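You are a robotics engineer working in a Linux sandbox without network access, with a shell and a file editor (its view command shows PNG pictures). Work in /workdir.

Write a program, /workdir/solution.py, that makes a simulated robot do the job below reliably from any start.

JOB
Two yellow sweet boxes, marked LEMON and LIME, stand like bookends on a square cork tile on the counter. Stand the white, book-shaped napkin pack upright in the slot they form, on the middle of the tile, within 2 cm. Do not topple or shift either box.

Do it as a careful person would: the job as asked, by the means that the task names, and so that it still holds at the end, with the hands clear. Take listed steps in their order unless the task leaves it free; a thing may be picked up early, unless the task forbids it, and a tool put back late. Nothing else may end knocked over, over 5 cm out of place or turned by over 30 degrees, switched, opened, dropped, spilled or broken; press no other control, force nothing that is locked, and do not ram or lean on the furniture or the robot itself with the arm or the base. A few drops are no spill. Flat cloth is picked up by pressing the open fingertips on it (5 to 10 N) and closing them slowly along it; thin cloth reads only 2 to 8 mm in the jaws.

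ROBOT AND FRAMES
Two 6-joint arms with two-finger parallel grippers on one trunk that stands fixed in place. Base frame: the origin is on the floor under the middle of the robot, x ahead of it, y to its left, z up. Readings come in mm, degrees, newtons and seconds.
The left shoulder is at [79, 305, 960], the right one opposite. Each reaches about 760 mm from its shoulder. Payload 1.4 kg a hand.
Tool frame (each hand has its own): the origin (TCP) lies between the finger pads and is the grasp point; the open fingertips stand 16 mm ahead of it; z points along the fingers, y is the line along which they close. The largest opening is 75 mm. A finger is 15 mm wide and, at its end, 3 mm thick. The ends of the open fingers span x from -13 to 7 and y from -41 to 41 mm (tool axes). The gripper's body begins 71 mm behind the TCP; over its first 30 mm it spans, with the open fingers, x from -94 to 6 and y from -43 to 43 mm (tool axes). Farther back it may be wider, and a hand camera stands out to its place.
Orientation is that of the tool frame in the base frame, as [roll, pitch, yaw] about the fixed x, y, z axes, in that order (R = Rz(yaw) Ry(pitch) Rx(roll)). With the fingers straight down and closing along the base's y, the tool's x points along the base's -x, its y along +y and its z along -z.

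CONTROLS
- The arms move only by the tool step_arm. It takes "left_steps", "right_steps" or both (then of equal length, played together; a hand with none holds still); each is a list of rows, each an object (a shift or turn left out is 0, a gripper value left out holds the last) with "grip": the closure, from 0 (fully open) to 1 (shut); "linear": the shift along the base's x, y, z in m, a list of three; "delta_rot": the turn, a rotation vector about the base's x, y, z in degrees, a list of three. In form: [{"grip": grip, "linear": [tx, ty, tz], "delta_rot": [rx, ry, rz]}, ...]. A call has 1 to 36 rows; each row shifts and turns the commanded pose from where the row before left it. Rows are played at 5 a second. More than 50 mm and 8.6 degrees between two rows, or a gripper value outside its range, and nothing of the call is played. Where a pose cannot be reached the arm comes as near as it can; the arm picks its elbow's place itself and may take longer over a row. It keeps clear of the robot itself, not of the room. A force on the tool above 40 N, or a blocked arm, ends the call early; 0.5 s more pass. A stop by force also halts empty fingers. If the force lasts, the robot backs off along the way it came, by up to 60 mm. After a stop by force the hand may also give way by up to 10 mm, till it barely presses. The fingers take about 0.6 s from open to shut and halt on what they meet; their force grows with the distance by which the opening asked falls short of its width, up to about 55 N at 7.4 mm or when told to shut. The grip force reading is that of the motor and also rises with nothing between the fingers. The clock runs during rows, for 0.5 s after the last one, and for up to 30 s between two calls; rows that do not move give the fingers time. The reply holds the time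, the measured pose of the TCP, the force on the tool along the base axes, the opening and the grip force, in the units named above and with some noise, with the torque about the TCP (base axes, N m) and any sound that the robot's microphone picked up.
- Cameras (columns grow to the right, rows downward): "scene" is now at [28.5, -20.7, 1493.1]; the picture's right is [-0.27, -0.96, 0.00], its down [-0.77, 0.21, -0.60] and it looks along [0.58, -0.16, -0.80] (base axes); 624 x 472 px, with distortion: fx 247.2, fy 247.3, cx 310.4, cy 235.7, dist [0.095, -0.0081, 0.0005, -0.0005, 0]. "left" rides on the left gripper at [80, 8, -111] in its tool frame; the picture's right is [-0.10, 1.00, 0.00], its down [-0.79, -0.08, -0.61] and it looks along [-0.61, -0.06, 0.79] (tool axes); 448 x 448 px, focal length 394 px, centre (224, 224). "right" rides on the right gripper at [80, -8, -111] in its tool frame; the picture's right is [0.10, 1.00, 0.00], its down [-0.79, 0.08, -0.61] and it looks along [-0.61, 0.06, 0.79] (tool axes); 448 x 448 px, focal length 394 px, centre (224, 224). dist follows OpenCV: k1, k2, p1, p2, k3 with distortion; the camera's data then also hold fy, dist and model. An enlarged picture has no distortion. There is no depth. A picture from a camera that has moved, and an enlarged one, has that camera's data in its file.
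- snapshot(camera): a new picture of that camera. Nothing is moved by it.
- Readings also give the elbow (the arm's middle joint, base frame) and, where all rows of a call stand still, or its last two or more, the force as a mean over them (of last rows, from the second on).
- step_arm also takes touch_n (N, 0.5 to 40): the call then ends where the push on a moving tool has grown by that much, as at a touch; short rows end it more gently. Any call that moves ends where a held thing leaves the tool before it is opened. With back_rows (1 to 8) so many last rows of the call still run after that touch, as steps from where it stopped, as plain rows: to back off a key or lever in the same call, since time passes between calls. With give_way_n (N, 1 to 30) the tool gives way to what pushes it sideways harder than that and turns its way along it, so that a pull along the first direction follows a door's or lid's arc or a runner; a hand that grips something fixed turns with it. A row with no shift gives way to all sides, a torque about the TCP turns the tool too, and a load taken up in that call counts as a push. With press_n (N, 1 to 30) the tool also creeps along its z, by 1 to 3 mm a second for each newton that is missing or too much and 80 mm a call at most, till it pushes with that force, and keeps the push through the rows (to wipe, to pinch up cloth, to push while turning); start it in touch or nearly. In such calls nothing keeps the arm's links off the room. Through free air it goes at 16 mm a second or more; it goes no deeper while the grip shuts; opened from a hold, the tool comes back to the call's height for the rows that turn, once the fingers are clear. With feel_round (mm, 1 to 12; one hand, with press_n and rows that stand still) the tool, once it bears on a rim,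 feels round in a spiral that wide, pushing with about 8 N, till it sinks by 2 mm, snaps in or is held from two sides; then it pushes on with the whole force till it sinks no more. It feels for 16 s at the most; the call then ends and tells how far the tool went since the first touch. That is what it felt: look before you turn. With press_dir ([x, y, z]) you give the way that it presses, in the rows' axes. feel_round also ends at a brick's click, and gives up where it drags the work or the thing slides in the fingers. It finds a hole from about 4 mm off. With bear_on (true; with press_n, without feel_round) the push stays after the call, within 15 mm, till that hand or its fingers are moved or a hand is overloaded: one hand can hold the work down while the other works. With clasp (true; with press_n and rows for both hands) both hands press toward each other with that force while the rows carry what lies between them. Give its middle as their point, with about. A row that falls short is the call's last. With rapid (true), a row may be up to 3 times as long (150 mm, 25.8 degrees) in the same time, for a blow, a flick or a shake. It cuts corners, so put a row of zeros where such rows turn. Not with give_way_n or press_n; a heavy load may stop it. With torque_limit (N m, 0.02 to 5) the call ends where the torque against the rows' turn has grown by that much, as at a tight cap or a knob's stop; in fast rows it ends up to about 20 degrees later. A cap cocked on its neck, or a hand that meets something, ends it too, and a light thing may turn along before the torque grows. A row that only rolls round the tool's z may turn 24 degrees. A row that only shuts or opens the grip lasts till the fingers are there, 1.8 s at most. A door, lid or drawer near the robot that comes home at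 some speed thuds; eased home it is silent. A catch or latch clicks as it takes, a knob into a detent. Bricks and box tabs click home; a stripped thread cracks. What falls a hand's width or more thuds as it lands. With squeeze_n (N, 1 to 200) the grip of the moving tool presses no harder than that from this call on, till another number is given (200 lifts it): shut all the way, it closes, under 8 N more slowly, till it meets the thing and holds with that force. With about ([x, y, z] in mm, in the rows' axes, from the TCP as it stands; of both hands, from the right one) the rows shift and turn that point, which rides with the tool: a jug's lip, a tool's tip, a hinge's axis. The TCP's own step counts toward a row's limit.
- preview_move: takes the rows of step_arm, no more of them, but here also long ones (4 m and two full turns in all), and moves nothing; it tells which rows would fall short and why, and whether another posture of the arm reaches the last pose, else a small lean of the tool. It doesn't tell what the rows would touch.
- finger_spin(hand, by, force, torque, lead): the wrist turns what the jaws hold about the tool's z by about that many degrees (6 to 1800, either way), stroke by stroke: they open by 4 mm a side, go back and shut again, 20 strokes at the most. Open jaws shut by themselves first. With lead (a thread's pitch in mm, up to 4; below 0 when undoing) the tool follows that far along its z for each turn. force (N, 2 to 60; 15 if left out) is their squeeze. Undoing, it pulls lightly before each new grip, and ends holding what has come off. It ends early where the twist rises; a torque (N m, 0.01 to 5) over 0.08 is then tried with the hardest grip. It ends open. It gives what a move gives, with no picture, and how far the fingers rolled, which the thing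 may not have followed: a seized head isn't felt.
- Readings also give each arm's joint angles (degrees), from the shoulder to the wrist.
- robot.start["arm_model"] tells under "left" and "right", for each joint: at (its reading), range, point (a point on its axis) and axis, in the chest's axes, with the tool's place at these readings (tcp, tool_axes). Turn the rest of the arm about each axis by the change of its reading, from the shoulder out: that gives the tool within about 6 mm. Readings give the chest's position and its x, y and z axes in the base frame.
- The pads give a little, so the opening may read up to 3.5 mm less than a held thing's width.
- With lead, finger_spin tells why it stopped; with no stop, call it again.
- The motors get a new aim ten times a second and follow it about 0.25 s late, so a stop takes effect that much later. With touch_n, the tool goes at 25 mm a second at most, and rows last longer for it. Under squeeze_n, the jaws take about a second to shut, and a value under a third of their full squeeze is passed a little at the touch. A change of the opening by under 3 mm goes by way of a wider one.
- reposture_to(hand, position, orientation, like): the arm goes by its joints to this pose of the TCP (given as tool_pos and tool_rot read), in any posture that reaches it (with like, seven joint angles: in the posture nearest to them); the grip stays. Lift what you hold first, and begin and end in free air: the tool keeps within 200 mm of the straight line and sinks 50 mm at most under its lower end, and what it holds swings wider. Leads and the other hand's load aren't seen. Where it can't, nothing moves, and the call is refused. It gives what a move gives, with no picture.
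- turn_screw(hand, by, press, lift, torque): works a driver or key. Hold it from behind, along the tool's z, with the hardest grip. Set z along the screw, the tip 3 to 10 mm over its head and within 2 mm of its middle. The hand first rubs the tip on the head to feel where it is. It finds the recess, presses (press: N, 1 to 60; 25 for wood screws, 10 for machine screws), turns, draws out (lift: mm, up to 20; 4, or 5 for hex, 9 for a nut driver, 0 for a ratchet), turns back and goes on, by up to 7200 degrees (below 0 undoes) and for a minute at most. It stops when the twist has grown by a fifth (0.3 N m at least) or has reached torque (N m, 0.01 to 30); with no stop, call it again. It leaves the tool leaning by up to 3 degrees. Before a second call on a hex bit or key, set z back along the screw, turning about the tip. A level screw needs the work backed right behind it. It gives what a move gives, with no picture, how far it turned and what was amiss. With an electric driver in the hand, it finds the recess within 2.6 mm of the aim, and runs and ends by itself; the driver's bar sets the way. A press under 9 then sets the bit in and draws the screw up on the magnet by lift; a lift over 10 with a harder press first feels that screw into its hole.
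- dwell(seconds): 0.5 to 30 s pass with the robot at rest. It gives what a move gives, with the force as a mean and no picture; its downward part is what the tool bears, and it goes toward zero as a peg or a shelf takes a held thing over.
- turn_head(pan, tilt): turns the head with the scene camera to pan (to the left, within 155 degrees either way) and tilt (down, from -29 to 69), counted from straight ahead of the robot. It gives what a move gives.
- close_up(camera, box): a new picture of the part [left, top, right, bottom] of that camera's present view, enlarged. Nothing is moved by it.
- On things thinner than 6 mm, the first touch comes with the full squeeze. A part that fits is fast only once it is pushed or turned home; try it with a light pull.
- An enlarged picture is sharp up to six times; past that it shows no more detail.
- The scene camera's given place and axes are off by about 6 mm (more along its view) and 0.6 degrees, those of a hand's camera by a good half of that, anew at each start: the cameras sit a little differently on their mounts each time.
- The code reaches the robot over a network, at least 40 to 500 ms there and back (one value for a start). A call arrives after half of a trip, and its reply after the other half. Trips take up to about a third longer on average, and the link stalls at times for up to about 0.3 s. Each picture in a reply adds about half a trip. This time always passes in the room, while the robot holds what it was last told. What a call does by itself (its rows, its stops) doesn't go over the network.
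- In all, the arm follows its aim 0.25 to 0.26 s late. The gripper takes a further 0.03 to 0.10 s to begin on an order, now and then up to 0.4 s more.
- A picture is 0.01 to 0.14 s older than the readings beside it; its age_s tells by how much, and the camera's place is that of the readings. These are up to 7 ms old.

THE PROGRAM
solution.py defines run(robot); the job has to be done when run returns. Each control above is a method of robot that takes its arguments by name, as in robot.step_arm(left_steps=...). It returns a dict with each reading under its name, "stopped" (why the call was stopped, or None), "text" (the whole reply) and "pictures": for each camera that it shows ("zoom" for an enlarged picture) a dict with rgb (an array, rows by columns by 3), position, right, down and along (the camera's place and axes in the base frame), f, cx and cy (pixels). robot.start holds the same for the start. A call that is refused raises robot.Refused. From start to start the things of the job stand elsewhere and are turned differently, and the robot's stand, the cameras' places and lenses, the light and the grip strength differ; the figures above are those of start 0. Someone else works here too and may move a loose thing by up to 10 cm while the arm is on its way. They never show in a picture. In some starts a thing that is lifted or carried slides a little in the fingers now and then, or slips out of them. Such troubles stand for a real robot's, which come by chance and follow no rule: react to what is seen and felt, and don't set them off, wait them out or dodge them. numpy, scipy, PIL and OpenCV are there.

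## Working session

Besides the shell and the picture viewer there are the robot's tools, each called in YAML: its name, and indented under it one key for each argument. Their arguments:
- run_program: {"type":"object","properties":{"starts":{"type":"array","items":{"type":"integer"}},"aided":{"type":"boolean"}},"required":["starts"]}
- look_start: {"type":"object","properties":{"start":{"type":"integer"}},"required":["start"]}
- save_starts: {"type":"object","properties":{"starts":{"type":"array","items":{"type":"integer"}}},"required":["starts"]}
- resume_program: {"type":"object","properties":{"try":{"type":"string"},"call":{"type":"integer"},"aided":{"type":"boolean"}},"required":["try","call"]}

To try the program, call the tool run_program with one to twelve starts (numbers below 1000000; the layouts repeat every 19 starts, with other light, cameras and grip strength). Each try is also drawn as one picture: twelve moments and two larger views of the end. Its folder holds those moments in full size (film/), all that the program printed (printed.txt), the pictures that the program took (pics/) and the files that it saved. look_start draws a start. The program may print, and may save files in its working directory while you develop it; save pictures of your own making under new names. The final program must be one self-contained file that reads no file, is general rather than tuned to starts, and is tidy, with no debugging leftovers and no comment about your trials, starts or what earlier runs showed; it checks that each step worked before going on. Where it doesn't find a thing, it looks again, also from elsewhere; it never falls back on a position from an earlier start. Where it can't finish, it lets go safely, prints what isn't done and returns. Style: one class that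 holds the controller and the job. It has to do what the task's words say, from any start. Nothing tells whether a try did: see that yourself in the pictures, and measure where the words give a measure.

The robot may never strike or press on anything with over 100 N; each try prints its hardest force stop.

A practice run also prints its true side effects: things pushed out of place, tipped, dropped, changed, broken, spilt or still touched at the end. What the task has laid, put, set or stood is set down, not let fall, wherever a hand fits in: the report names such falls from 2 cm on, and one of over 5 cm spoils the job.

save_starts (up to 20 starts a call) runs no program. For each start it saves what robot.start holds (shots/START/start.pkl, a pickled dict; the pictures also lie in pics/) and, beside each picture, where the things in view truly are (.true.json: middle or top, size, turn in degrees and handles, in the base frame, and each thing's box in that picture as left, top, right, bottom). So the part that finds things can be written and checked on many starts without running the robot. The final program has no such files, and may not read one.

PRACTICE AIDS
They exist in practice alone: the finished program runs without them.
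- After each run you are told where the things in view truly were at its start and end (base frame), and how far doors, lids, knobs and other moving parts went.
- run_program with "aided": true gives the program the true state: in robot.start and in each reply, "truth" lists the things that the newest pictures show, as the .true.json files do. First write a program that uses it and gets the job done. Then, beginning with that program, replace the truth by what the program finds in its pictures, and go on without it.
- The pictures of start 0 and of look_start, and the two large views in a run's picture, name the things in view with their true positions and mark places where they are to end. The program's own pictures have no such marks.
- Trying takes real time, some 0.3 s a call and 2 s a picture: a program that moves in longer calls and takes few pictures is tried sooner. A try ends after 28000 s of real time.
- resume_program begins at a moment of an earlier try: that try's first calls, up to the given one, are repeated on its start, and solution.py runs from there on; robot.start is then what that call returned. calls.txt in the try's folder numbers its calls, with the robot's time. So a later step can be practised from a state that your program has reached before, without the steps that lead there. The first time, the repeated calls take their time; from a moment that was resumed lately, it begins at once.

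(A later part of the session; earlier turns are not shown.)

run_program:
  starts: [200,201,202,203,204,205,206,207,208,209]

```text
start 200: the program ran to its end; ended at 154 s after 85 calls; force stops 0; side effects: none; picture: runs/013_start200/film.png
truly, at the start (base frame, mm): napkin pack middle [490.0, 294.0, 983.0], turned -180.0 degrees; cork tile magnet middle [616.0, -27.0, 922.0], turned -30.0 degrees; sweet box middle [564.0, 13.0, 965.0], turned -120.0 degrees; sweet box middle [668.0, -57.0, 965.0], turned -120.0 degrees; one minute key middle [503.0, -398.0, 1050.0], slid to -0.0 (shut 0.0, open 2.0); melt key middle [503.0, -398.0, 1064.0], slid to -0.0 (shut 0.0, open 2.0); thirty second key middle [524.0, -398.0, 1050.0], slid to -0.0 (shut 0.0, open 2.0); veg key middle [503.0, -398.0, 1078.0], slid to -0.0 (shut 0.0, open 2.0); soften key middle [524.0, -398.0, 1064.0], slid to -0.0 (shut 0.0, open 2.0); pizza key middle [503.0, -398.0, 1092.0], slid to -0.0 (shut 0.0, open 2.0); ten second key middle [545.0, -398.0, 1050.0], slid to -0.0 (shut 0.0, open 2.0); plate key middle [524.0, -398.0, 1078.0], slid to -0.0 (shut 0.0, open 2.0); reheat key middle [545.0, -398.0, 1064.0], slid to -0.0 (shut 0.0, open 2.0); potato key middle [524.0, -398.0, 1092.0], slid to -0.0 (shut 0.0, open 2.0); drink key middle [545.0, -398.0, 1078.0], slid to -0.0 (shut 0.0, open 2.0); popcorn key middle [545.0, -398.0, 1092.0], slid to -0.0 (shut 0.0, open 2.0)
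truly, at the end (base frame, mm): napkin pack middle [618.0, -32.0, 999.0], turned -120.0 degrees; cork tile magnet middle [616.0, -27.0, 922.0], turned -30.0 degrees; sweet box middle [564.0, 13.0, 965.0], turned -120.0 degrees; sweet box middle [668.0, -57.0, 965.0], turned -120.0 degrees; three key middle [502.0, -398.0, 1030.0], slid to -0.0 (shut 0.0, open 2.0); one minute key middle [503.0, -398.0, 1050.0], slid to -0.0 (shut 0.0, open 2.0); melt key middle [503.0, -398.0, 1064.0], slid to -0.0 (shut 0.0, open 2.0); nine key middle [502.0, -398.0, 1000.0], slid to -0.0 (shut 0.0, open 2.0); veg key middle [503.0, -398.0, 1078.0], slid to -0.0 (shut 0.0, open 2.0); start key middle [502.0, -398.0, 985.0], slid to -0.0 (shut 0.0, open 2.0); pizza key middle [503.0, -398.0, 1092.0], slid to -0.0 (shut 0.0, open 2.0); thirty second key middle [524.0, -398.0, 1050.0], slid to -0.0 (shut 0.0, open 2.0); soften key middle [524.0, -398.0, 1064.0], slid to -0.0 (shut 0.0, open 2.0); plate key middle [524.0, -398.0, 1078.0], slid to -0.0 (shut 0.0, open 2.0); potato key middle [524.0, -398.0, 1092.0], slid to -0.0 (shut 0.0, open 2.0); door release button middle [524.0, -396.0, 956.0], slid to -0.0 (shut 0.0, open 5.0)
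truly, parts that move: one minute key slides from 0 (shut) to 2 (open) mm: -0 at the start, -0 to -0 on the way, -0 at the end; melt key slides from 0 (shut) to 2 (open) mm: -0 at the start, -0 to -0 on the way, -0 at the end; thirty second key slides from 0 (shut) to 2 (open) mm: -0 at the start, -0 to -0 on the way, -0 at the end; veg key slides from 0 (shut) to 2 (open) mm: -0 at the start, -0 to -0 on the way, -0 at the end; soften key slides from 0 (shut) to 2 (open) mm: -0 at the start, -0 to -0 on the way, -0 at the end; pizza key slides from 0 (shut) to 2 (open) mm: -0 at the start, -0 to -0 on the way, -0 at the end; ten second key slides from 0 (shut) to 2 (open) mm: -0 at the start, -0 to -0 on the way, -0 at the end; plate key slides from 0 (shut) to 2 (open) mm: -0 at the start, -0 to -0 on the way, -0 at the end
Done: the pack stands 5 mm from the middle of the tile.

start 201: the program ran to its end; ended at 75 s after 54 calls; force stops 0; side effects: none; picture: runs/013_start201/film.png
truly, at the start (base frame, mm): napkin pack middle [442.0, 6.0, 983.0], turned -180.0 degrees; cork tile magnet middle [458.0, -237.0, 922.0], turned -109.0 degrees; sweet box middle [487.0, -178.0, 965.0], turned 161.0 degrees; sweet box middle [438.0, -294.0, 965.0], turned 161.0 degrees; top kitchen chest drawer middle [594.0, 104.0, 784.0], slid to 0.0 (shut 0.0, open 455.0); corner cupboard door middle [404.0, -497.0, 512.0], turned to 0.0 degrees (shut 0.0, open 108.0); second kitchen chest drawer middle [594.0, 104.0, 640.0], slid to 0.0 (shut 0.0, open 455.0); microwave middle [659.0, -619.0, 1049.0], turned -180.0 degrees; microwave door middle [700.0, -461.0, 1055.0], turned to -0.0 degrees (shut 0.0, open 100.0)
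truly, at the end (base frame, mm): napkin pack middle [459.0, -238.0, 999.0], turned 161.0 degrees; cork tile magnet middle [458.0, -237.0, 922.0], turned -109.0 degrees; sweet box middle [487.0, -178.0, 965.0], turned 161.0 degrees; sweet box middle [439.0, -294.0, 965.0], turned 161.0 degrees; one minute key middle [453.0, -448.0, 1050.0], slid to -0.0 (shut 0.0, open 2.0); melt key middle [453.0, -448.0, 1064.0], slid to -0.0 (shut 0.0, open 2.0); three key middle [452.0, -448.0, 1030.0], slid to -0.0 (shut 0.0, open 2.0); veg key middle [453.0, -448.0, 1078.0], slid to -0.0 (shut 0.0, open 2.0); six key middle [452.0, -448.0, 1016.0], slid to -0.0 (shut 0.0, open 2.0); pizza key middle [453.0, -448.0, 1092.0], slid to -0.0 (shut 0.0, open 2.0); nine key middle [452.0, -448.0, 1000.0], slid to -0.0 (shut 0.0, open 2.0); start key middle [452.0, -448.0, 985.0], slid to -0.0 (shut 0.0, open 2.0); thirty second key middle [474.0, -448.0, 1050.0], slid to -0.0 (shut 0.0, open 2.0); soften key middle [474.0, -448.0, 1064.0], slid to -0.0 (shut 0.0, open 2.0); two key middle [474.0, -448.0, 1030.0], slid to -0.0 (shut 0.0, open 2.0); plate key middle [474.0, -448.0, 1078.0], slid to -0.0 (shut 0.0, open 2.0)
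truly, parts that move: top kitchen chest drawer slides from 0 (shut) to 455 (open) mm: 0 at the start, 0 to 0 on the way, 0 at the end; corner cupboard door turns from 0 (shut) to 108 (open) degrees: 0 at the start, 0 to 0 on the way, 0 at the end; second kitchen chest drawer slides from 0 (shut) to 455 (open) mm: 0 at the start, 0 to 0 on the way, 0 at the end; microwave door turns from 0 (shut) to 100 (open) degrees: -0 at the start, -0 to -0 on the way, -0 at the end; one minute key slides from 0 (shut) to 2 (open) mm: -0 at the start, -0 to -0 on the way, -0 at the end; melt key slides from 0 (shut) to 2 (open) mm: -0 at the start, -0 to -0 on the way, -0 at the end; veg key slides from 0 (shut) to 2 (open) mm: -0 at the start, -0 to -0 on the way, -0 at the end; pizza key slides from 0 (shut) to 2 (open) mm: -0 at the start, -0 to -0 on the way, -0 at the end
Done: the pack stands 5 mm from the middle of the tile.

start 202: the program ran to its end; ended at 87 s after 56 calls; force stops 0; side effects: none; picture: runs/013_start202/film.png
truly, at the start (base frame, mm): napkin pack middle [542.0, 82.0, 983.0], turned -180.0 degrees; cork tile magnet middle [671.0, -182.0, 922.0], turned 164.0 degrees; sweet box middle [731.0, -208.0, 965.0], turned 74.0 degrees; sweet box middle [613.0, -165.0, 965.0], turned 74.0 degrees; one minute key middle [453.0, -398.0, 1050.0], slid to -0.0 (shut 0.0, open 2.0); melt key middle [453.0, -398.0, 1064.0], slid to -0.0 (shut 0.0, open 2.0); veg key middle [453.0, -398.0, 1078.0], slid to -0.0 (shut 0.0, open 2.0); start key middle [452.0, -398.0, 985.0], slid to -0.0 (shut 0.0, open 2.0); pizza key middle [453.0, -398.0, 1092.0], slid to -0.0 (shut 0.0, open 2.0); thirty second key middle [474.0, -398.0, 1050.0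], slid to -0.0 (shut 0.0, open 2.0); soften key middle [474.0, -398.0, 1064.0], slid to -0.0 (shut 0.0, open 2.0); plate key middle [474.0, -398.0, 1078.0], slid to -0.0 (shut 0.0, open 2.0); potato key middle [474.0, -398.0, 1092.0], slid to -0.0 (shut 0.0, open 2.0); door release button middle [474.0, -396.0, 956.0], slid to -0.0 (shut 0.0, open 5.0); ten second key middle [495.0, -398.0, 1050.0], slid to -0.0 (shut 0.0, open 2.0); reheat key middle [495.0, -398.0, 1064.0], slid to -0.0 (shut 0.0, open 2.0)
truly, at the end (base frame, mm): napkin pack middle [676.0, -182.0, 999.0], turned 164.0 degrees; cork tile magnet middle [671.0, -182.0, 922.0], turned 164.0 degrees; sweet box middle [731.0, -208.0, 965.0], turned 74.0 degrees; sweet box middle [613.0, -165.0, 965.0], turned 74.0 degrees; one minute key middle [453.0, -398.0, 1050.0], slid to -0.0 (shut 0.0, open 2.0); three key middle [452.0, -398.0, 1030.0], slid to -0.0 (shut 0.0, open 2.0); melt key middle [453.0, -398.0, 1064.0], slid to -0.0 (shut 0.0, open 2.0); six key middle [452.0, -398.0, 1016.0], slid to -0.0 (shut 0.0, open 2.0); veg key middle [453.0, -398.0, 1078.0], slid to -0.0 (shut 0.0, open 2.0); nine key middle [452.0, -398.0, 1000.0], slid to -0.0 (shut 0.0, open 2.0); pizza key middle [453.0, -398.0, 1092.0], slid to -0.0 (shut 0.0, open 2.0); start key middle [452.0, -398.0, 985.0], slid to -0.0 (shut 0.0, open 2.0); thirty second key middle [474.0, -398.0, 1050.0], slid to -0.0 (shut 0.0, open 2.0); two key middle [474.0, -398.0, 1030.0], slid to -0.0 (shut 0.0, open 2.0); soften key middle [474.0, -398.0, 1064.0], slid to -0.0 (shut 0.0, open 2.0); five key middle [473.0, -398.0, 1016.0], slid to -0.0 (shut 0.0, open 2.0)
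truly, parts that move: one minute key slides from 0 (shut) to 2 (open) mm: -0 at the start, -0 to -0 on the way, -0 at the end; melt key slides from 0 (shut) to 2 (open) mm: -0 at the start, -0 to -0 on the way, -0 at the end; veg key slides from 0 (shut) to 2 (open) mm: -0 at the start, -0 to -0 on the way, -0 at the end; start key slides from 0 (shut) to 2 (open) mm: -0 at the start, -0 to -0 on the way, -0 at the end; pizza key slides from 0 (shut) to 2 (open) mm: -0 at the start, -0 to -0 on the way, -0 at the end; thirty second key slides from 0 (shut) to 2 (open) mm: -0 at the start, -0 to -0 on the way, -0 at the end; soften key slides from 0 (shut) to 2 (open) mm: -0 at the start, -0 to -0 on the way, -0 at the end; plate key slides from 0 (shut) to 2 (open) mm: -0 at the start, -0 to -0 on the way, -0 at the end
Done: the pack stands 7 mm from the middle of the tile.

start 203: the program ran to its end; ended at 72 s after 51 calls; force stops 0; side effects: none; picture: runs/013_start203/film.png
truly, at the start (base frame, mm): napkin pack middle [558.0, -9.0, 983.0], turned -180.0 degrees; cork tile magnet middle [557.0, -213.0, 922.0], turned -115.0 degrees; sweet box middle [593.0, -158.0, 965.0], turned 155.0 degrees; sweet box middle [531.0, -267.0, 965.0], turned 155.0 degrees; door release button middle [524.0, -446.0, 956.0], slid to -0.0 (shut 0.0, open 5.0); one minute key middle [503.0, -448.0, 1050.0], slid to -0.0 (shut 0.0, open 2.0); stop key middle [544.0, -448.0, 985.0], slid to -0.0 (shut 0.0, open 2.0); melt key middle [503.0, -448.0, 1064.0], slid to -0.0 (shut 0.0, open 2.0); thirty second key middle [524.0, -448.0, 1050.0], slid to -0.0 (shut 0.0, open 2.0); veg key middle [503.0, -448.0, 1078.0], slid to -0.0 (shut 0.0, open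 2.0); soften key middle [524.0, -448.0, 1064.0], slid to -0.0 (shut 0.0, open 2.0); pizza key middle [503.0, -448.0, 1092.0], slid to -0.0 (shut 0.0, open 2.0); ten second key middle [545.0, -448.0, 1050.0], slid to -0.0 (shut 0.0, open 2.0); plate key middle [524.0, -448.0, 1078.0], slid to -0.0 (shut 0.0, open 2.0); reheat key middle [545.0, -448.0, 1064.0], slid to -0.0 (shut 0.0, open 2.0); potato key middle [524.0, -448.0, 1092.0], slid to -0.0 (shut 0.0, open 2.0)
truly, at the end (base frame, mm): napkin pack middle [556.0, -213.0, 999.0], turned 155.0 degrees; cork tile magnet middle [557.0, -213.0, 922.0], turned -115.0 degrees; sweet box middle [593.0, -158.0, 965.0], turned 155.0 degrees; sweet box middle [532.0, -267.0, 965.0], turned 155.0 degrees; one minute key middle [503.0, -448.0, 1050.0], slid to -0.0 (shut 0.0, open 2.0); three key middle [502.0, -448.0, 1030.0], slid to -0.0 (shut 0.0, open 2.0); melt key middle [503.0, -448.0, 1064.0], slid to -0.0 (shut 0.0, open 2.0); six key middle [502.0, -448.0, 1016.0], slid to -0.0 (shut 0.0, open 2.0); veg key middle [503.0, -448.0, 1078.0], slid to -0.0 (shut 0.0, open 2.0); nine key middle [502.0, -448.0, 1000.0], slid to -0.0 (shut 0.0, open 2.0); pizza key middle [503.0, -448.0, 1092.0], slid to -0.0 (shut 0.0, open 2.0); start key middle [502.0, -448.0, 985.0], slid to -0.0 (shut 0.0, open 2.0); thirty second key middle [524.0, -448.0, 1050.0], slid to -0.0 (shut 0.0, open 2.0); two key middle [524.0, -448.0, 1030.0], slid to -0.0 (shut 0.0, open 2.0); soften key middle [524.0, -448.0, 1064.0], slid to -0.0 (shut 0.0, open 2.0); five key middle [523.0, -448.0, 1016.0], slid to -0.0 (shut 0.0, open 2.0)
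truly, parts that move: door release button slides from 0 (shut) to 5 (open) mm: -0 at the start, -0 to -0 on the way, -0 at the end; one minute key slides from 0 (shut) to 2 (open) mm: -0 at the start, -0 to -0 on the way, -0 at the end; stop key slides from 0 (shut) to 2 (open) mm: -0 at the start, -0 to -0 on the way, -0 at the end; melt key slides from 0 (shut) to 2 (open) mm: -0 at the start, -0 to -0 on the way, -0 at the end; thirty second key slides from 0 (shut) to 2 (open) mm: -0 at the start, -0 to -0 on the way, -0 at the end; veg key slides from 0 (shut) to 2 (open) mm: -0 at the start, -0 to -0 on the way, -0 at the end; soften key slides from 0 (shut) to 2 (open) mm: -0 at the start, -0 to -0 on the way, -0 at the end; pizza key slides from 0 (shut) to 2 (open) mm: -0 at the start, -0 to -0 on the way, -0 at the end
Done: the pack stands 3 mm from the middle of the tile.

start 204: the program ran to its end; ended at 211 s after 132 calls; force stops 0; side effects: none; picture: runs/013_start204/film.png
truly, at the start (base frame, mm): napkin pack middle [460.0, 288.0, 983.0], turned -180.0 degrees; cork tile magnet middle [403.0, -108.0, 922.0], turned 110.0 degrees; sweet box middle [417.0, -172.0, 965.0], turned 20.0 degrees; sweet box middle [383.0, -52.0, 965.0], turned 20.0 degrees; zero key middle [423.0, -498.0, 985.0], slid to -0.0 (shut 0.0, open 2.0); door release button middle [424.0, -496.0, 956.0], slid to -0.0 (shut 0.0, open 5.0); seven key middle [444.0, -498.0, 1000.0], slid to -0.0 (shut 0.0, open 2.0); stop key middle [444.0, -498.0, 985.0], slid to -0.0 (shut 0.0, open 2.0); microwave middle [609.0, -669.0, 1049.0], turned -180.0 degrees; coconut oil lid middle [720.0, 300.0, 991.0], turned -90.0 degrees; microwave door middle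 [650.0, -511.0, 1055.0], turned to -0.0 degrees (shut 0.0, open 100.0); coconut oil jar middle [720.0, 300.0, 954.0], turned -90.0 degrees; top kitchen chest drawer middle [544.0, 54.0, 784.0], slid to 0.0 (shut 0.0, open 455.0); elastic hair tie middle [689.0, 484.0, 916.0]; teaspoon middle [750.0, 365.0, 921.0], turned -176.0 degrees
truly, at the end (base frame, mm): napkin pack middle [403.0, -106.0, 999.0], turned -160.0 degrees; cork tile magnet middle [403.0, -108.0, 922.0], turned 110.0 degrees; sweet box middle [417.0, -172.0, 965.0], turned 20.0 degrees; sweet box middle [383.0, -51.0, 965.0], turned 20.0 degrees; three key middle [402.0, -498.0, 1030.0], slid to -0.0 (shut 0.0, open 2.0); one minute key middle [403.0, -498.0, 1050.0], slid to -0.0 (shut 0.0, open 2.0); melt key middle [403.0, -498.0, 1064.0], slid to -0.0 (shut 0.0, open 2.0); six key middle [402.0, -498.0, 1016.0], slid to -0.0 (shut 0.0, open 2.0); veg key middle [403.0, -498.0, 1078.0], slid to -0.0 (shut 0.0, open 2.0); nine key middle [402.0, -498.0, 1000.0], slid to -0.0 (shut 0.0, open 2.0); pizza key middle [403.0, -498.0, 1092.0], slid to -0.0 (shut 0.0, open 2.0); start key middle [402.0, -498.0, 985.0], slid to -0.0 (shut 0.0, open 2.0); two key middle [424.0, -498.0, 1030.0], slid to -0.0 (shut 0.0, open 2.0); thirty second key middle [424.0, -498.0, 1050.0], slid to -0.0 (shut 0.0, open 2.0); soften key middle [424.0, -498.0, 1064.0], slid to -0.0 (shut 0.0, open 2.0); five key middle [423.0, -498.0, 1016.0], slid to -0.0 (shut 0.0, open 2.0)
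truly, parts that move: zero key slides from 0 (shut) to 2 (open) mm: -0 at the start, -0 to -0 on the way, -0 at the end; door release button slides from 0 (shut) to 5 (open) mm: -0 at the start, -0 to -0 on the way, -0 at the end; seven key slides from 0 (shut) to 2 (open) mm: -0 at the start, -0 to -0 on the way, -0 at the end; stop key slides from 0 (shut) to 2 (open) mm: -0 at the start, -0 to -0 on the way, -0 at the end; microwave door turns from 0 (shut) to 100 (open) degrees: -0 at the start, -0 to -0 on the way, -0 at the end; top kitchen chest drawer slides from 0 (shut) to 455 (open) mm: 0 at the start, 0 to 0 on the way, 0 at the end; one minute key slides from 0 (shut) to 2 (open) mm: -0 at the start, -0 to -0 on the way, -0 at the end; melt key slides from 0 (shut) to 2 (open) mm: -0 at the start, -0 to -0 on the way, -0 at the end
Looking again: the pack has slid too far in the fingers.
Looking again: the pack has slid too far in the fingers.
Done: the pack stands 2 mm from the middle of the tile.

start 205: the program ran to its end; ended at 74 s after 50 calls; force stops 0; side effects: none; picture: runs/013_start205/film.png
truly, at the start (base frame, mm): napkin pack middle [495.0, 8.0, 983.0], turned -180.0 degrees; cork tile magnet middle [668.0, -344.0, 922.0], turned -8.0 degrees; sweet box middle [605.0, -327.0, 965.0], turned -98.0 degrees; sweet box middle [727.0, -352.0, 965.0], turned -98.0 degrees; veg key middle [453.0, -448.0, 1078.0], slid to -0.0 (shut 0.0, open 2.0); soften key middle [474.0, -448.0, 1064.0], slid to -0.0 (shut 0.0, open 2.0); ten second key middle [495.0, -448.0, 1050.0], slid to -0.0 (shut 0.0, open 2.0); pizza key middle [453.0, -448.0, 1092.0], slid to -0.0 (shut 0.0, open 2.0); plate key middle [474.0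, -448.0, 1078.0], slid to -0.0 (shut 0.0, open 2.0); reheat key middle [495.0, -448.0, 1064.0], slid to -0.0 (shut 0.0, open 2.0); potato key middle [474.0, -448.0, 1092.0], slid to -0.0 (shut 0.0, open 2.0); drink key middle [495.0, -448.0, 1078.0], slid to -0.0 (shut 0.0, open 2.0); popcorn key middle [495.0, -448.0, 1092.0], slid to -0.0 (shut 0.0, open 2.0); top kitchen chest drawer middle [594.0, 104.0, 784.0], slid to 0.0 (shut 0.0, open 455.0); corner cupboard door middle [404.0, -497.0, 512.0], turned to 0.0 degrees (shut 0.0, open 108.0); second kitchen chest drawer middle [594.0, 104.0, 640.0], slid to 0.0 (shut 0.0, open 455.0)
truly, at the end (base frame, mm): napkin pack middle [672.0, -346.0, 999.0], turned 174.0 degrees; cork tile magnet middle [668.0, -344.0, 922.0], turned -8.0 degrees; sweet box middle [605.0, -327.0, 965.0], turned -98.0 degrees; sweet box middle [727.0, -352.0, 965.0], turned -98.0 degrees; one minute key middle [453.0, -448.0, 1050.0], slid to -0.0 (shut 0.0, open 2.0); three key middle [452.0, -448.0, 1030.0], slid to -0.0 (shut 0.0, open 2.0); melt key middle [453.0, -448.0, 1064.0], slid to -0.0 (shut 0.0, open 2.0); six key middle [452.0, -448.0, 1016.0], slid to -0.0 (shut 0.0, open 2.0); veg key middle [453.0, -448.0, 1078.0], slid to -0.0 (shut 0.0, open 2.0); nine key middle [452.0, -448.0, 1000.0], slid to -0.0 (shut 0.0, open 2.0); pizza key middle [453.0, -448.0, 1092.0], slid to -0.0 (shut 0.0, open 2.0); start key middle [452.0, -448.0, 985.0], slid to -0.0 (shut 0.0, open 2.0); thirty second key middle [474.0, -448.0, 1050.0], slid to -0.0 (shut 0.0, open 2.0); two key middle [474.0, -448.0, 1030.0], slid to -0.0 (shut 0.0, open 2.0); soften key middle [474.0, -448.0, 1064.0], slid to -0.0 (shut 0.0, open 2.0); five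 key middle [473.0, -448.0, 1016.0], slid to -0.0 (shut 0.0, open 2.0)
truly, parts that move: veg key slides from 0 (shut) to 2 (open) mm: -0 at the start, -0 to -0 on the way, -0 at the end; soften key slides from 0 (shut) to 2 (open) mm: -0 at the start, -0 to -0 on the way, -0 at the end; ten second key slides from 0 (shut) to 2 (open) mm: -0 at the start, -0 to -0 on the way, -0 at the end; pizza key slides from 0 (shut) to 2 (open) mm: -0 at the start, -0 to -0 on the way, -0 at the end; plate key slides from 0 (shut) to 2 (open) mm: -0 at the start, -0 to -0 on the way, -0 at the end; reheat key slides from 0 (shut) to 2 (open) mm: -0 at the start, -0 to -0 on the way, -0 at the end; potato key slides from 0 (shut) to 2 (open) mm: -0 at the start, -0 to -0 on the way, -0 at the end; drink key slides from 0 (shut) to 2 (open) mm: -0 at the start, -0 to -0 on the way, -0 at the end
Done: the pack stands 6 mm from the middle of the tile.

start 206: the program ran to its end; ended at 108 s after 75 calls; force stops 0; side effects: none; picture: runs/013_start206/film.png
truly, at the start (base frame, mm): napkin pack middle [497.0, 245.0, 983.0], turned -180.0 degrees; cork tile magnet middle [553.0, -106.0, 922.0], turned 38.0 degrees; sweet box middle [496.0, -139.0, 965.0], turned -52.0 degrees; sweet box middle [600.0, -69.0, 965.0], turned -52.0 degrees; door release button middle [524.0, -446.0, 956.0], slid to -0.0 (shut 0.0, open 5.0); one minute key middle [503.0, -448.0, 1050.0], slid to -0.0 (shut 0.0, open 2.0); stop key middle [544.0, -448.0, 985.0], slid to -0.0 (shut 0.0, open 2.0); melt key middle [503.0, -448.0, 1064.0], slid to -0.0 (shut 0.0, open 2.0); thirty second key middle [524.0, -448.0, 1050.0], slid to -0.0 (shut 0.0, open 2.0); veg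 key middle [503.0, -448.0, 1078.0], slid to -0.0 (shut 0.0, open 2.0); soften key middle [524.0, -448.0, 1064.0], slid to -0.0 (shut 0.0, open 2.0); pizza key middle [503.0, -448.0, 1092.0], slid to -0.0 (shut 0.0, open 2.0); ten second key middle [545.0, -448.0, 1050.0], slid to -0.0 (shut 0.0, open 2.0); plate key middle [524.0, -448.0, 1078.0], slid to -0.0 (shut 0.0, open 2.0); reheat key middle [545.0, -448.0, 1064.0], slid to -0.0 (shut 0.0, open 2.0); potato key middle [524.0, -448.0, 1092.0], slid to -0.0 (shut 0.0, open 2.0)
truly, at the end (base frame, mm): napkin pack middle [556.0, -102.0, 999.0], turned 128.0 degrees; cork tile magnet middle [553.0, -106.0, 922.0], turned 38.0 degrees; sweet box middle [496.0, -139.0, 965.0], turned -52.0 degrees; sweet box middle [600.0, -69.0, 965.0], turned -52.0 degrees; one minute key middle [503.0, -448.0, 1050.0], slid to -0.0 (shut 0.0, open 2.0); three key middle [502.0, -448.0, 1030.0], slid to -0.0 (shut 0.0, open 2.0); melt key middle [503.0, -448.0, 1064.0], slid to -0.0 (shut 0.0, open 2.0); six key middle [502.0, -448.0, 1016.0], slid to -0.0 (shut 0.0, open 2.0); veg key middle [503.0, -448.0, 1078.0], slid to -0.0 (shut 0.0, open 2.0); nine key middle [502.0, -448.0, 1000.0], slid to -0.0 (shut 0.0, open 2.0); pizza key middle [503.0, -448.0, 1092.0], slid to -0.0 (shut 0.0, open 2.0); start key middle [502.0, -448.0, 985.0], slid to -0.0 (shut 0.0, open 2.0); thirty second key middle [524.0, -448.0, 1050.0], slid to -0.0 (shut 0.0, open 2.0); two key middle [524.0, -448.0, 1030.0], slid to -0.0 (shut 0.0, open 2.0); soften key middle [524.0, -448.0, 1064.0], slid to -0.0 (shut 0.0, open 2.0); five key middle [523.0, -448.0, 1016.0], slid to -0.0 (shut 0.0, open 2.0)
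truly, parts that move: door release button slides from 0 (shut) to 5 (open) mm: -0 at the start, -0 to -0 on the way, -0 at the end; one minute key slides from 0 (shut) to 2 (open) mm: -0 at the start, -0 to -0 on the way, -0 at the end; stop key slides from 0 (shut) to 2 (open) mm: -0 at the start, -0 to -0 on the way, -0 at the end; melt key slides from 0 (shut) to 2 (open) mm: -0 at the start, -0 to -0 on the way, -0 at the end; thirty second key slides from 0 (shut) to 2 (open) mm: -0 at the start, -0 to -0 on the way, -0 at the end; veg key slides from 0 (shut) to 2 (open) mm: -0 at the start, -0 to -0 on the way, -0 at the end; soften key slides from 0 (shut) to 2 (open) mm: -0 at the start, -0 to -0 on the way, -0 at the end; pizza key slides from 0 (shut) to 2 (open) mm: -0 at the start, -0 to -0 on the way, -0 at the end
Looking again: the pack has slid too far in the fingers.
Done: the pack stands 6 mm from the middle of the tile.

start 207: the program ran to its end; ended at 119 s after 85 calls; force stops 0; side effects: none; picture: runs/013_start207/film.png
truly, at the start (base frame, mm): napkin pack middle [607.0, 203.0, 983.0], turned -180.0 degrees; cork tile magnet middle [626.0, -149.0, 922.0], turned -83.0 degrees; sweet box middle [626.0, -83.0, 965.0], turned -173.0 degrees; sweet box middle [634.0, -209.0, 965.0], turned -173.0 degrees; start key middle [552.0, -348.0, 985.0], slid to -0.0 (shut 0.0, open 2.0); door release button middle [574.0, -346.0, 956.0], slid to -0.0 (shut 0.0, open 5.0); one minute key middle [553.0, -348.0, 1050.0], slid to -0.0 (shut 0.0, open 2.0); melt key middle [553.0, -348.0, 1064.0], slid to -0.0 (shut 0.0, open 2.0); stop key middle [594.0, -348.0, 985.0], slid to -0.0 (shut 0.0, open 2.0); veg key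 middle [553.0, -348.0, 1078.0], slid to -0.0 (shut 0.0, open 2.0); thirty second key middle [574.0, -348.0, 1050.0], slid to -0.0 (shut 0.0, open 2.0); soften key middle [574.0, -348.0, 1064.0], slid to -0.0 (shut 0.0, open 2.0); pizza key middle [553.0, -348.0, 1092.0], slid to -0.0 (shut 0.0, open 2.0); plate key middle [574.0, -348.0, 1078.0], slid to -0.0 (shut 0.0, open 2.0); ten second key middle [595.0, -348.0, 1050.0], slid to -0.0 (shut 0.0, open 2.0); potato key middle [574.0, -348.0, 1092.0], slid to -0.0 (shut 0.0, open 2.0)
truly, at the end (base frame, mm): napkin pack middle [619.0, -149.0, 999.0], turned -173.0 degrees; cork tile magnet middle [627.0, -149.0, 922.0], turned -83.0 degrees; sweet box middle [627.0, -83.0, 965.0], turned -173.0 degrees; sweet box middle [635.0, -208.0, 965.0], turned -173.0 degrees; one minute key middle [553.0, -348.0, 1050.0], slid to -0.0 (shut 0.0, open 2.0); melt key middle [553.0, -348.0, 1064.0], slid to -0.0 (shut 0.0, open 2.0); veg key middle [553.0, -348.0, 1078.0], slid to -0.0 (shut 0.0, open 2.0); pizza key middle [553.0, -348.0, 1092.0], slid to -0.0 (shut 0.0, open 2.0); start key middle [552.0, -348.0, 985.0], slid to -0.0 (shut 0.0, open 2.0); potato key middle [574.0, -348.0, 1092.0], slid to -0.0 (shut 0.0, open 2.0); door release button middle [574.0, -346.0, 956.0], slid to -0.0 (shut 0.0, open 5.0); seven key middle [594.0, -348.0, 1000.0], slid to -0.0 (shut 0.0, open 2.0); popcorn key middle [595.0, -348.0, 1092.0], slid to -0.0 (shut 0.0, open 2.0); stop key middle [594.0, -348.0, 985.0], slid to -0.0 (shut 0.0, open 2.0)
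truly, parts that move: start key slides from 0 (shut) to 2 (open) mm: -0 at the start, -0 to -0 on the way, -0 at the end; door release button slides from 0 (shut) to 5 (open) mm: -0 at the start, -0 to -0 on the way, -0 at the end; one minute key slides from 0 (shut) to 2 (open) mm: -0 at the start, -0 to -0 on the way, -0 at the end; melt key slides from 0 (shut) to 2 (open) mm: -0 at the start, -0 to -0 on the way, -0 at the end; stop key slides from 0 (shut) to 2 (open) mm: -0 at the start, -0 to -0 on the way, -0 at the end; veg key slides from 0 (shut) to 2 (open) mm: -0 at the start, -0 to -0 on the way, -0 at the end; thirty second key slides from 0 (shut) to 2 (open) mm: -0 at the start, -0 to -0 on the way, -0 at the end; soften key slides from 0 (shut) to 2 (open) mm: -0 at the start, -0 to -0 on the way, -0 at the end
Done: the pack stands 6 mm from the middle of the tile.

start 208: the program ran to its end; ended at 97 s after 56 calls; force stops 0; side effects: none; picture: runs/013_start208/film.png
truly, at the start (base frame, mm): napkin pack middle [443.0, 123.0, 983.0], turned -180.0 degrees; cork tile magnet middle [438.0, -226.0, 922.0], turned -135.0 degrees; sweet box middle [490.0, -186.0, 965.0], turned 135.0 degrees; sweet box middle [395.0, -268.0, 965.0], turned 135.0 degrees; one minute key middle [453.0, -498.0, 1050.0], slid to -0.0 (shut 0.0, open 2.0); two key middle [474.0, -498.0, 1030.0], slid to -0.0 (shut 0.0, open 2.0); melt key middle [453.0, -498.0, 1064.0], slid to -0.0 (shut 0.0, open 2.0); thirty second key middle [474.0, -498.0, 1050.0], slid to -0.0 (shut 0.0, open 2.0); veg key middle [453.0, -498.0, 1078.0], slid to -0.0 (shut 0.0, open 2.0); soften key middle [474.0, -498.0, 1064.0], slid to -0.0 (shut 0.0, open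 2.0); ten second key middle [495.0, -498.0, 1050.0], slid to -0.0 (shut 0.0, open 2.0); pizza key middle [453.0, -498.0, 1092.0], slid to -0.0 (shut 0.0, open 2.0); plate key middle [474.0, -498.0, 1078.0], slid to -0.0 (shut 0.0, open 2.0); reheat key middle [495.0, -498.0, 1064.0], slid to -0.0 (shut 0.0, open 2.0); potato key middle [474.0, -498.0, 1092.0], slid to -0.0 (shut 0.0, open 2.0); drink key middle [495.0, -498.0, 1078.0], slid to -0.0 (shut 0.0, open 2.0)
truly, at the end (base frame, mm): napkin pack middle [436.0, -231.0, 999.0], turned 135.0 degrees; cork tile magnet middle [438.0, -226.0, 922.0], turned -135.0 degrees; sweet box middle [491.0, -187.0, 965.0], turned 135.0 degrees; sweet box middle [395.0, -268.0, 965.0], turned 135.0 degrees; one minute key middle [453.0, -498.0, 1050.0], slid to -0.0 (shut 0.0, open 2.0); three key middle [452.0, -498.0, 1030.0], slid to -0.0 (shut 0.0, open 2.0); melt key middle [453.0, -498.0, 1064.0], slid to -0.0 (shut 0.0, open 2.0); six key middle [452.0, -498.0, 1016.0], slid to -0.0 (shut 0.0, open 2.0); veg key middle [453.0, -498.0, 1078.0], slid to -0.0 (shut 0.0, open 2.0); nine key middle [452.0, -498.0, 1000.0], slid to -0.0 (shut 0.0, open 2.0); pizza key middle [453.0, -498.0, 1092.0], slid to -0.0 (shut 0.0, open 2.0); start key middle [452.0, -498.0, 985.0], slid to -0.0 (shut 0.0, open 2.0); thirty second key middle [474.0, -498.0, 1050.0], slid to -0.0 (shut 0.0, open 2.0); two key middle [474.0, -498.0, 1030.0], slid to -0.0 (shut 0.0, open 2.0); soften key middle [474.0, -498.0, 1064.0], slid to -0.0 (shut 0.0, open 2.0); five key middle [473.0, -498.0, 1016.0], slid to -0.0 (shut 0.0, open 2.0)
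truly, parts that move: one minute key slides from 0 (shut) to 2 (open) mm: -0 at the start, -0 to -0 on the way, -0 at the end; two key slides from 0 (shut) to 2 (open) mm: -0 at the start, -0 to -0 on the way, -0 at the end; melt key slides from 0 (shut) to 2 (open) mm: -0 at the start, -0 to -0 on the way, -0 at the end; thirty second key slides from 0 (shut) to 2 (open) mm: -0 at the start, -0 to -0 on the way, -0 at the end; veg key slides from 0 (shut) to 2 (open) mm: -0 at the start, -0 to -0 on the way, -0 at the end; soften key slides from 0 (shut) to 2 (open) mm: -0 at the start, -0 to -0 on the way, -0 at the end; ten second key slides from 0 (shut) to 2 (open) mm: -0 at the start, -0 to -0 on the way, -0 at the end; pizza key slides from 0 (shut) to 2 (open) mm: -0 at the start, -0 to -0 on the way, -0 at the end
Done: the pack stands 7 mm from the middle of the tile.

start 209: the program ran to its end; ended at 76 s after 47 calls; force stops 0; side effects: none; picture: runs/013_start209/film.png
truly, at the start (base frame, mm): napkin pack middle [434.0, 139.0, 983.0], turned -180.0 degrees; cork tile magnet middle [465.0, -178.0, 922.0], turned 50.0 degrees; sweet box middle [416.0, -222.0, 965.0], turned -40.0 degrees; sweet box middle [504.0, -132.0, 965.0], turned -40.0 degrees; veg key middle [453.0, -448.0, 1078.0], slid to -0.0 (shut 0.0, open 2.0); pizza key middle [453.0, -448.0, 1092.0], slid to -0.0 (shut 0.0, open 2.0); popcorn key middle [495.0, -448.0, 1092.0], slid to -0.0 (shut 0.0, open 2.0); corner cupboard door middle [404.0, -497.0, 512.0], turned to 0.0 degrees (shut 0.0, open 108.0); top kitchen chest drawer middle [594.0, 104.0, 784.0], slid to 0.0 (shut 0.0, open 455.0); microwave middle [659.0, -619.0, 1049.0], turned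 -180.0 degrees; microwave door middle [700.0, -461.0, 1055.0], turned to -0.0 degrees (shut 0.0, open 100.0)
truly, at the end (base frame, mm): napkin pack middle [465.0, -183.0, 999.0], turned 140.0 degrees; cork tile magnet middle [465.0, -178.0, 922.0], turned 50.0 degrees; sweet box middle [416.0, -222.0, 965.0], turned -40.0 degrees; sweet box middle [504.0, -132.0, 965.0], turned -40.0 degrees; one minute key middle [453.0, -448.0, 1050.0], slid to -0.0 (shut 0.0, open 2.0); three key middle [452.0, -448.0, 1030.0], slid to -0.0 (shut 0.0, open 2.0); melt key middle [453.0, -448.0, 1064.0], slid to -0.0 (shut 0.0, open 2.0); six key middle [452.0, -448.0, 1016.0], slid to -0.0 (shut 0.0, open 2.0); veg key middle [453.0, -448.0, 1078.0], slid to -0.0 (shut 0.0, open 2.0); nine key middle [452.0, -448.0, 1000.0], slid to -0.0 (shut 0.0, open 2.0); pizza key middle [453.0, -448.0, 1092.0], slid to -0.0 (shut 0.0, open 2.0); start key middle [452.0, -448.0, 985.0], slid to -0.0 (shut 0.0, open 2.0); thirty second key middle [474.0, -448.0, 1050.0], slid to -0.0 (shut 0.0, open 2.0); two key middle [474.0, -448.0, 1030.0], slid to -0.0 (shut 0.0, open 2.0); soften key middle [474.0, -448.0, 1064.0], slid to -0.0 (shut 0.0, open 2.0); five key middle [473.0, -448.0, 1016.0], slid to -0.0 (shut 0.0, open 2.0)
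truly, parts that move: veg key slides from 0 (shut) to 2 (open) mm: -0 at the start, -0 to -0 on the way, -0 at the end; pizza key slides from 0 (shut) to 2 (open) mm: -0 at the start, -0 to -0 on the way, -0 at the end; popcorn key slides from 0 (shut) to 2 (open) mm: -0 at the start, -0 to -0 on the way, -0 at the end; corner cupboard door turns from 0 (shut) to 108 (open) degrees: 0 at the start, 0 to 0 on the way, 0 at the end; top kitchen chest drawer slides from 0 (shut) to 455 (open) mm: 0 at the start, 0 to 0 on the way, 0 at the end; microwave door turns from 0 (shut) to 100 (open) degrees: -0 at the start, -0 to -0 on the way, -0 at the end; one minute key slides from 0 (shut) to 2 (open) mm: -0 at the start, -0 to -0 on the way, -0 at the end; melt key slides from 0 (shut) to 2 (open) mm: -0 at the start, -0 to -0 on the way, -0 at the end
Done: the pack stands 6 mm from the middle of the tile.
```

View /workdir/runs/013_start202/film.png

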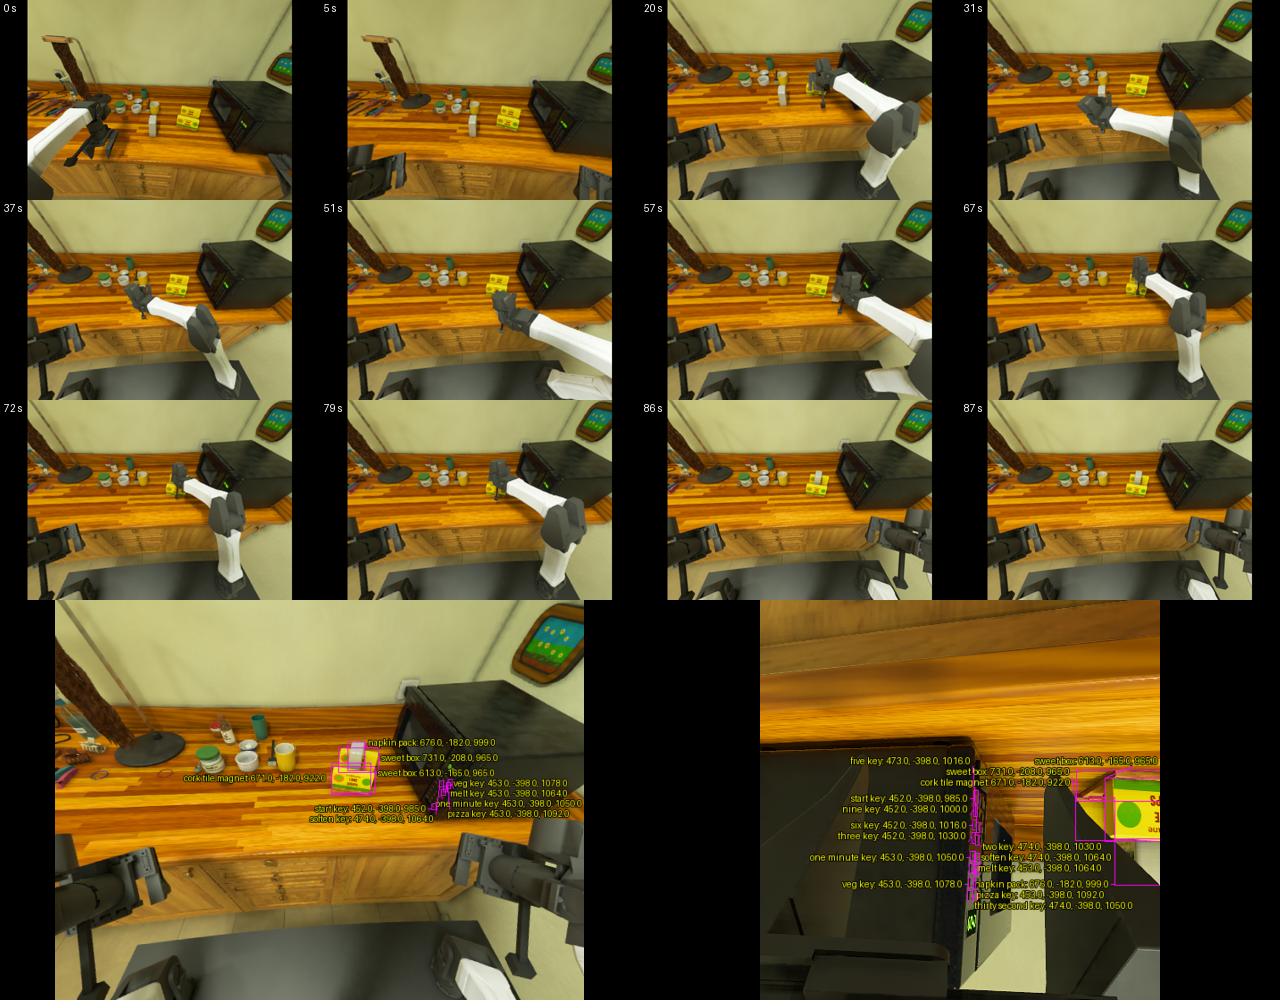

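View /workdir/runs/013_start204/film.png

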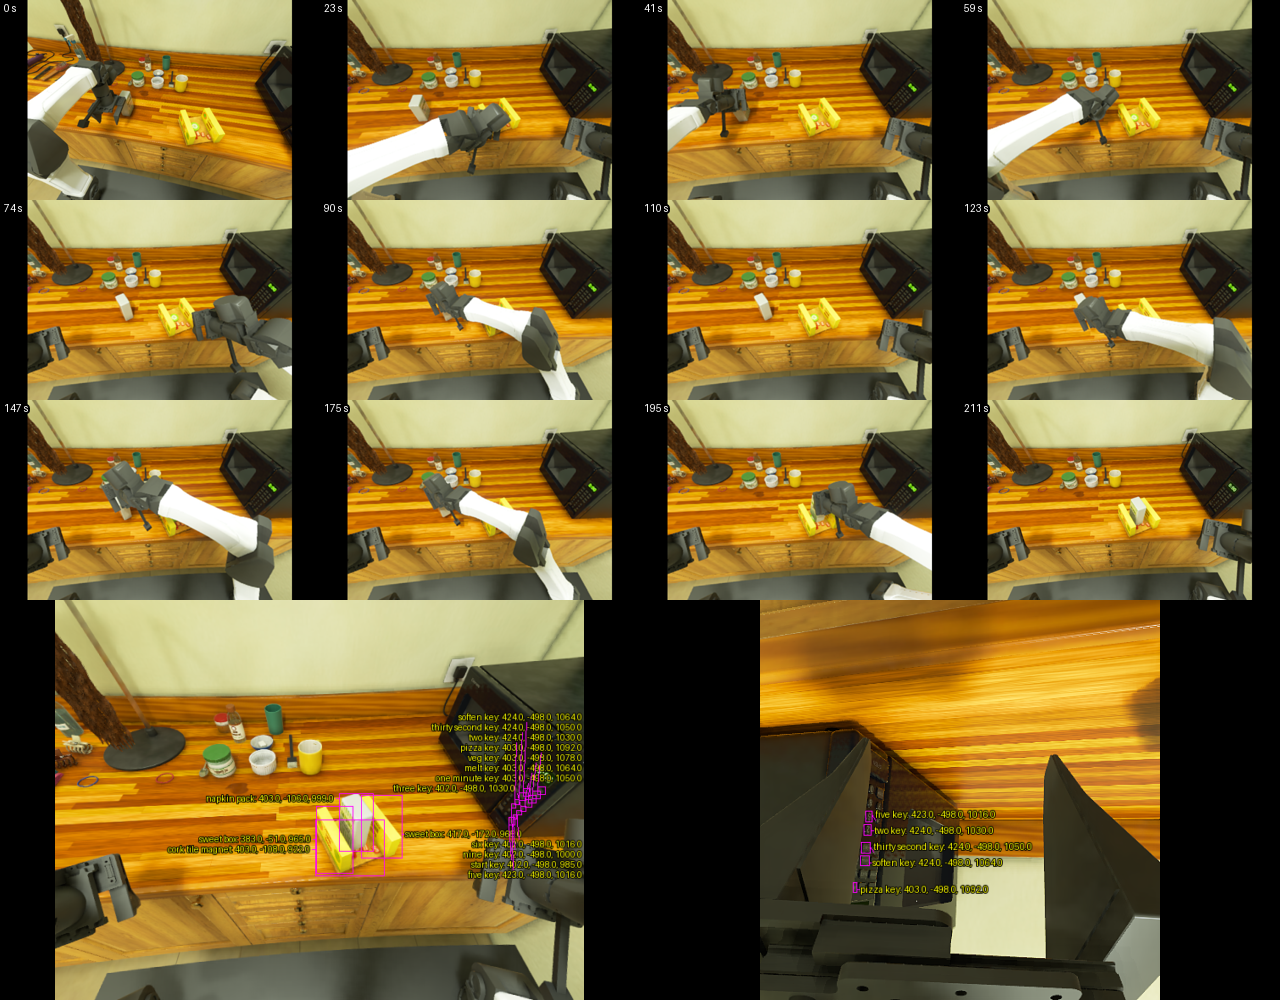

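```bash
cd /workdir; ls runs/013_start204; cat runs/013_start204/printed.txt | cut -c1-300; cat dev/summ.py
```

```text
calls.txt
film
film.png
pics
printed.txt
solution.py
Looking again: the pack has slid too far in the fingers.
Looking again: the pack has slid too far in the fingers.
Done: the pack stands 2 mm from the middle of the tile.
import sys,glob,re
for d in sorted(sum((glob.glob(f'/workdir/runs/{a}*') for a in sys.argv[1:]),[]),key=lambda d:(d.split('_')[0],int(d.split('start')[1]))):
    L=open(d+'/out.txt').read().split('\n'); s=int(d.split('start')[1]); o=[]
    for l in L:
        l=l.strip()
        if l.startswith('PLAN'):
            m=re.search(r'cost (\S+) (\w)\w+ (p\d+) final (\w).* hd (\S+) .*zmax (\S+)',l); t='P(%s %s %s %s hd%s z%s)'%m.groups() if m else 'P(None)'
            if o and o[-1].startswith('P('): o[-1]=t
            else: o.append(t)
        elif l.startswith('FIT'):
            m=re.search(r'FIT\[(\d+)\] (\S+) (\S+) q(\S+)',l)
            if float(m[4])<0.72 and m[2]!='fit_in_slot' or m[2]=='fit_in_slot' and float(m[4])>0.62: o.append(f'[{m[1]}]{m[2][-7:]}:{m[3][0]}{m[4]}')
        elif l.startswith('slid') and abs(float(l.split()[1]))>4: o.append(l)
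        elif l.startswith('route cost') and float(l.split()[2])>12: o.append(l[:15])
        elif l.startswith('MOVED'): o.append(l.replace('.0','').replace(', ',','))
        elif l.startswith('!!') and l not in o[-1:]: o.append(l)
    print(f'{s}/{s%19}:',' '.join(o))
```

```bash
cd /workdir; cmp solution.py runs/013_start204/solution.py && echo same; cp solution.py dev/bak1/solution_013.py; ls runs | tail -3
```

```text
same
013_start207
013_start208
013_start209
```

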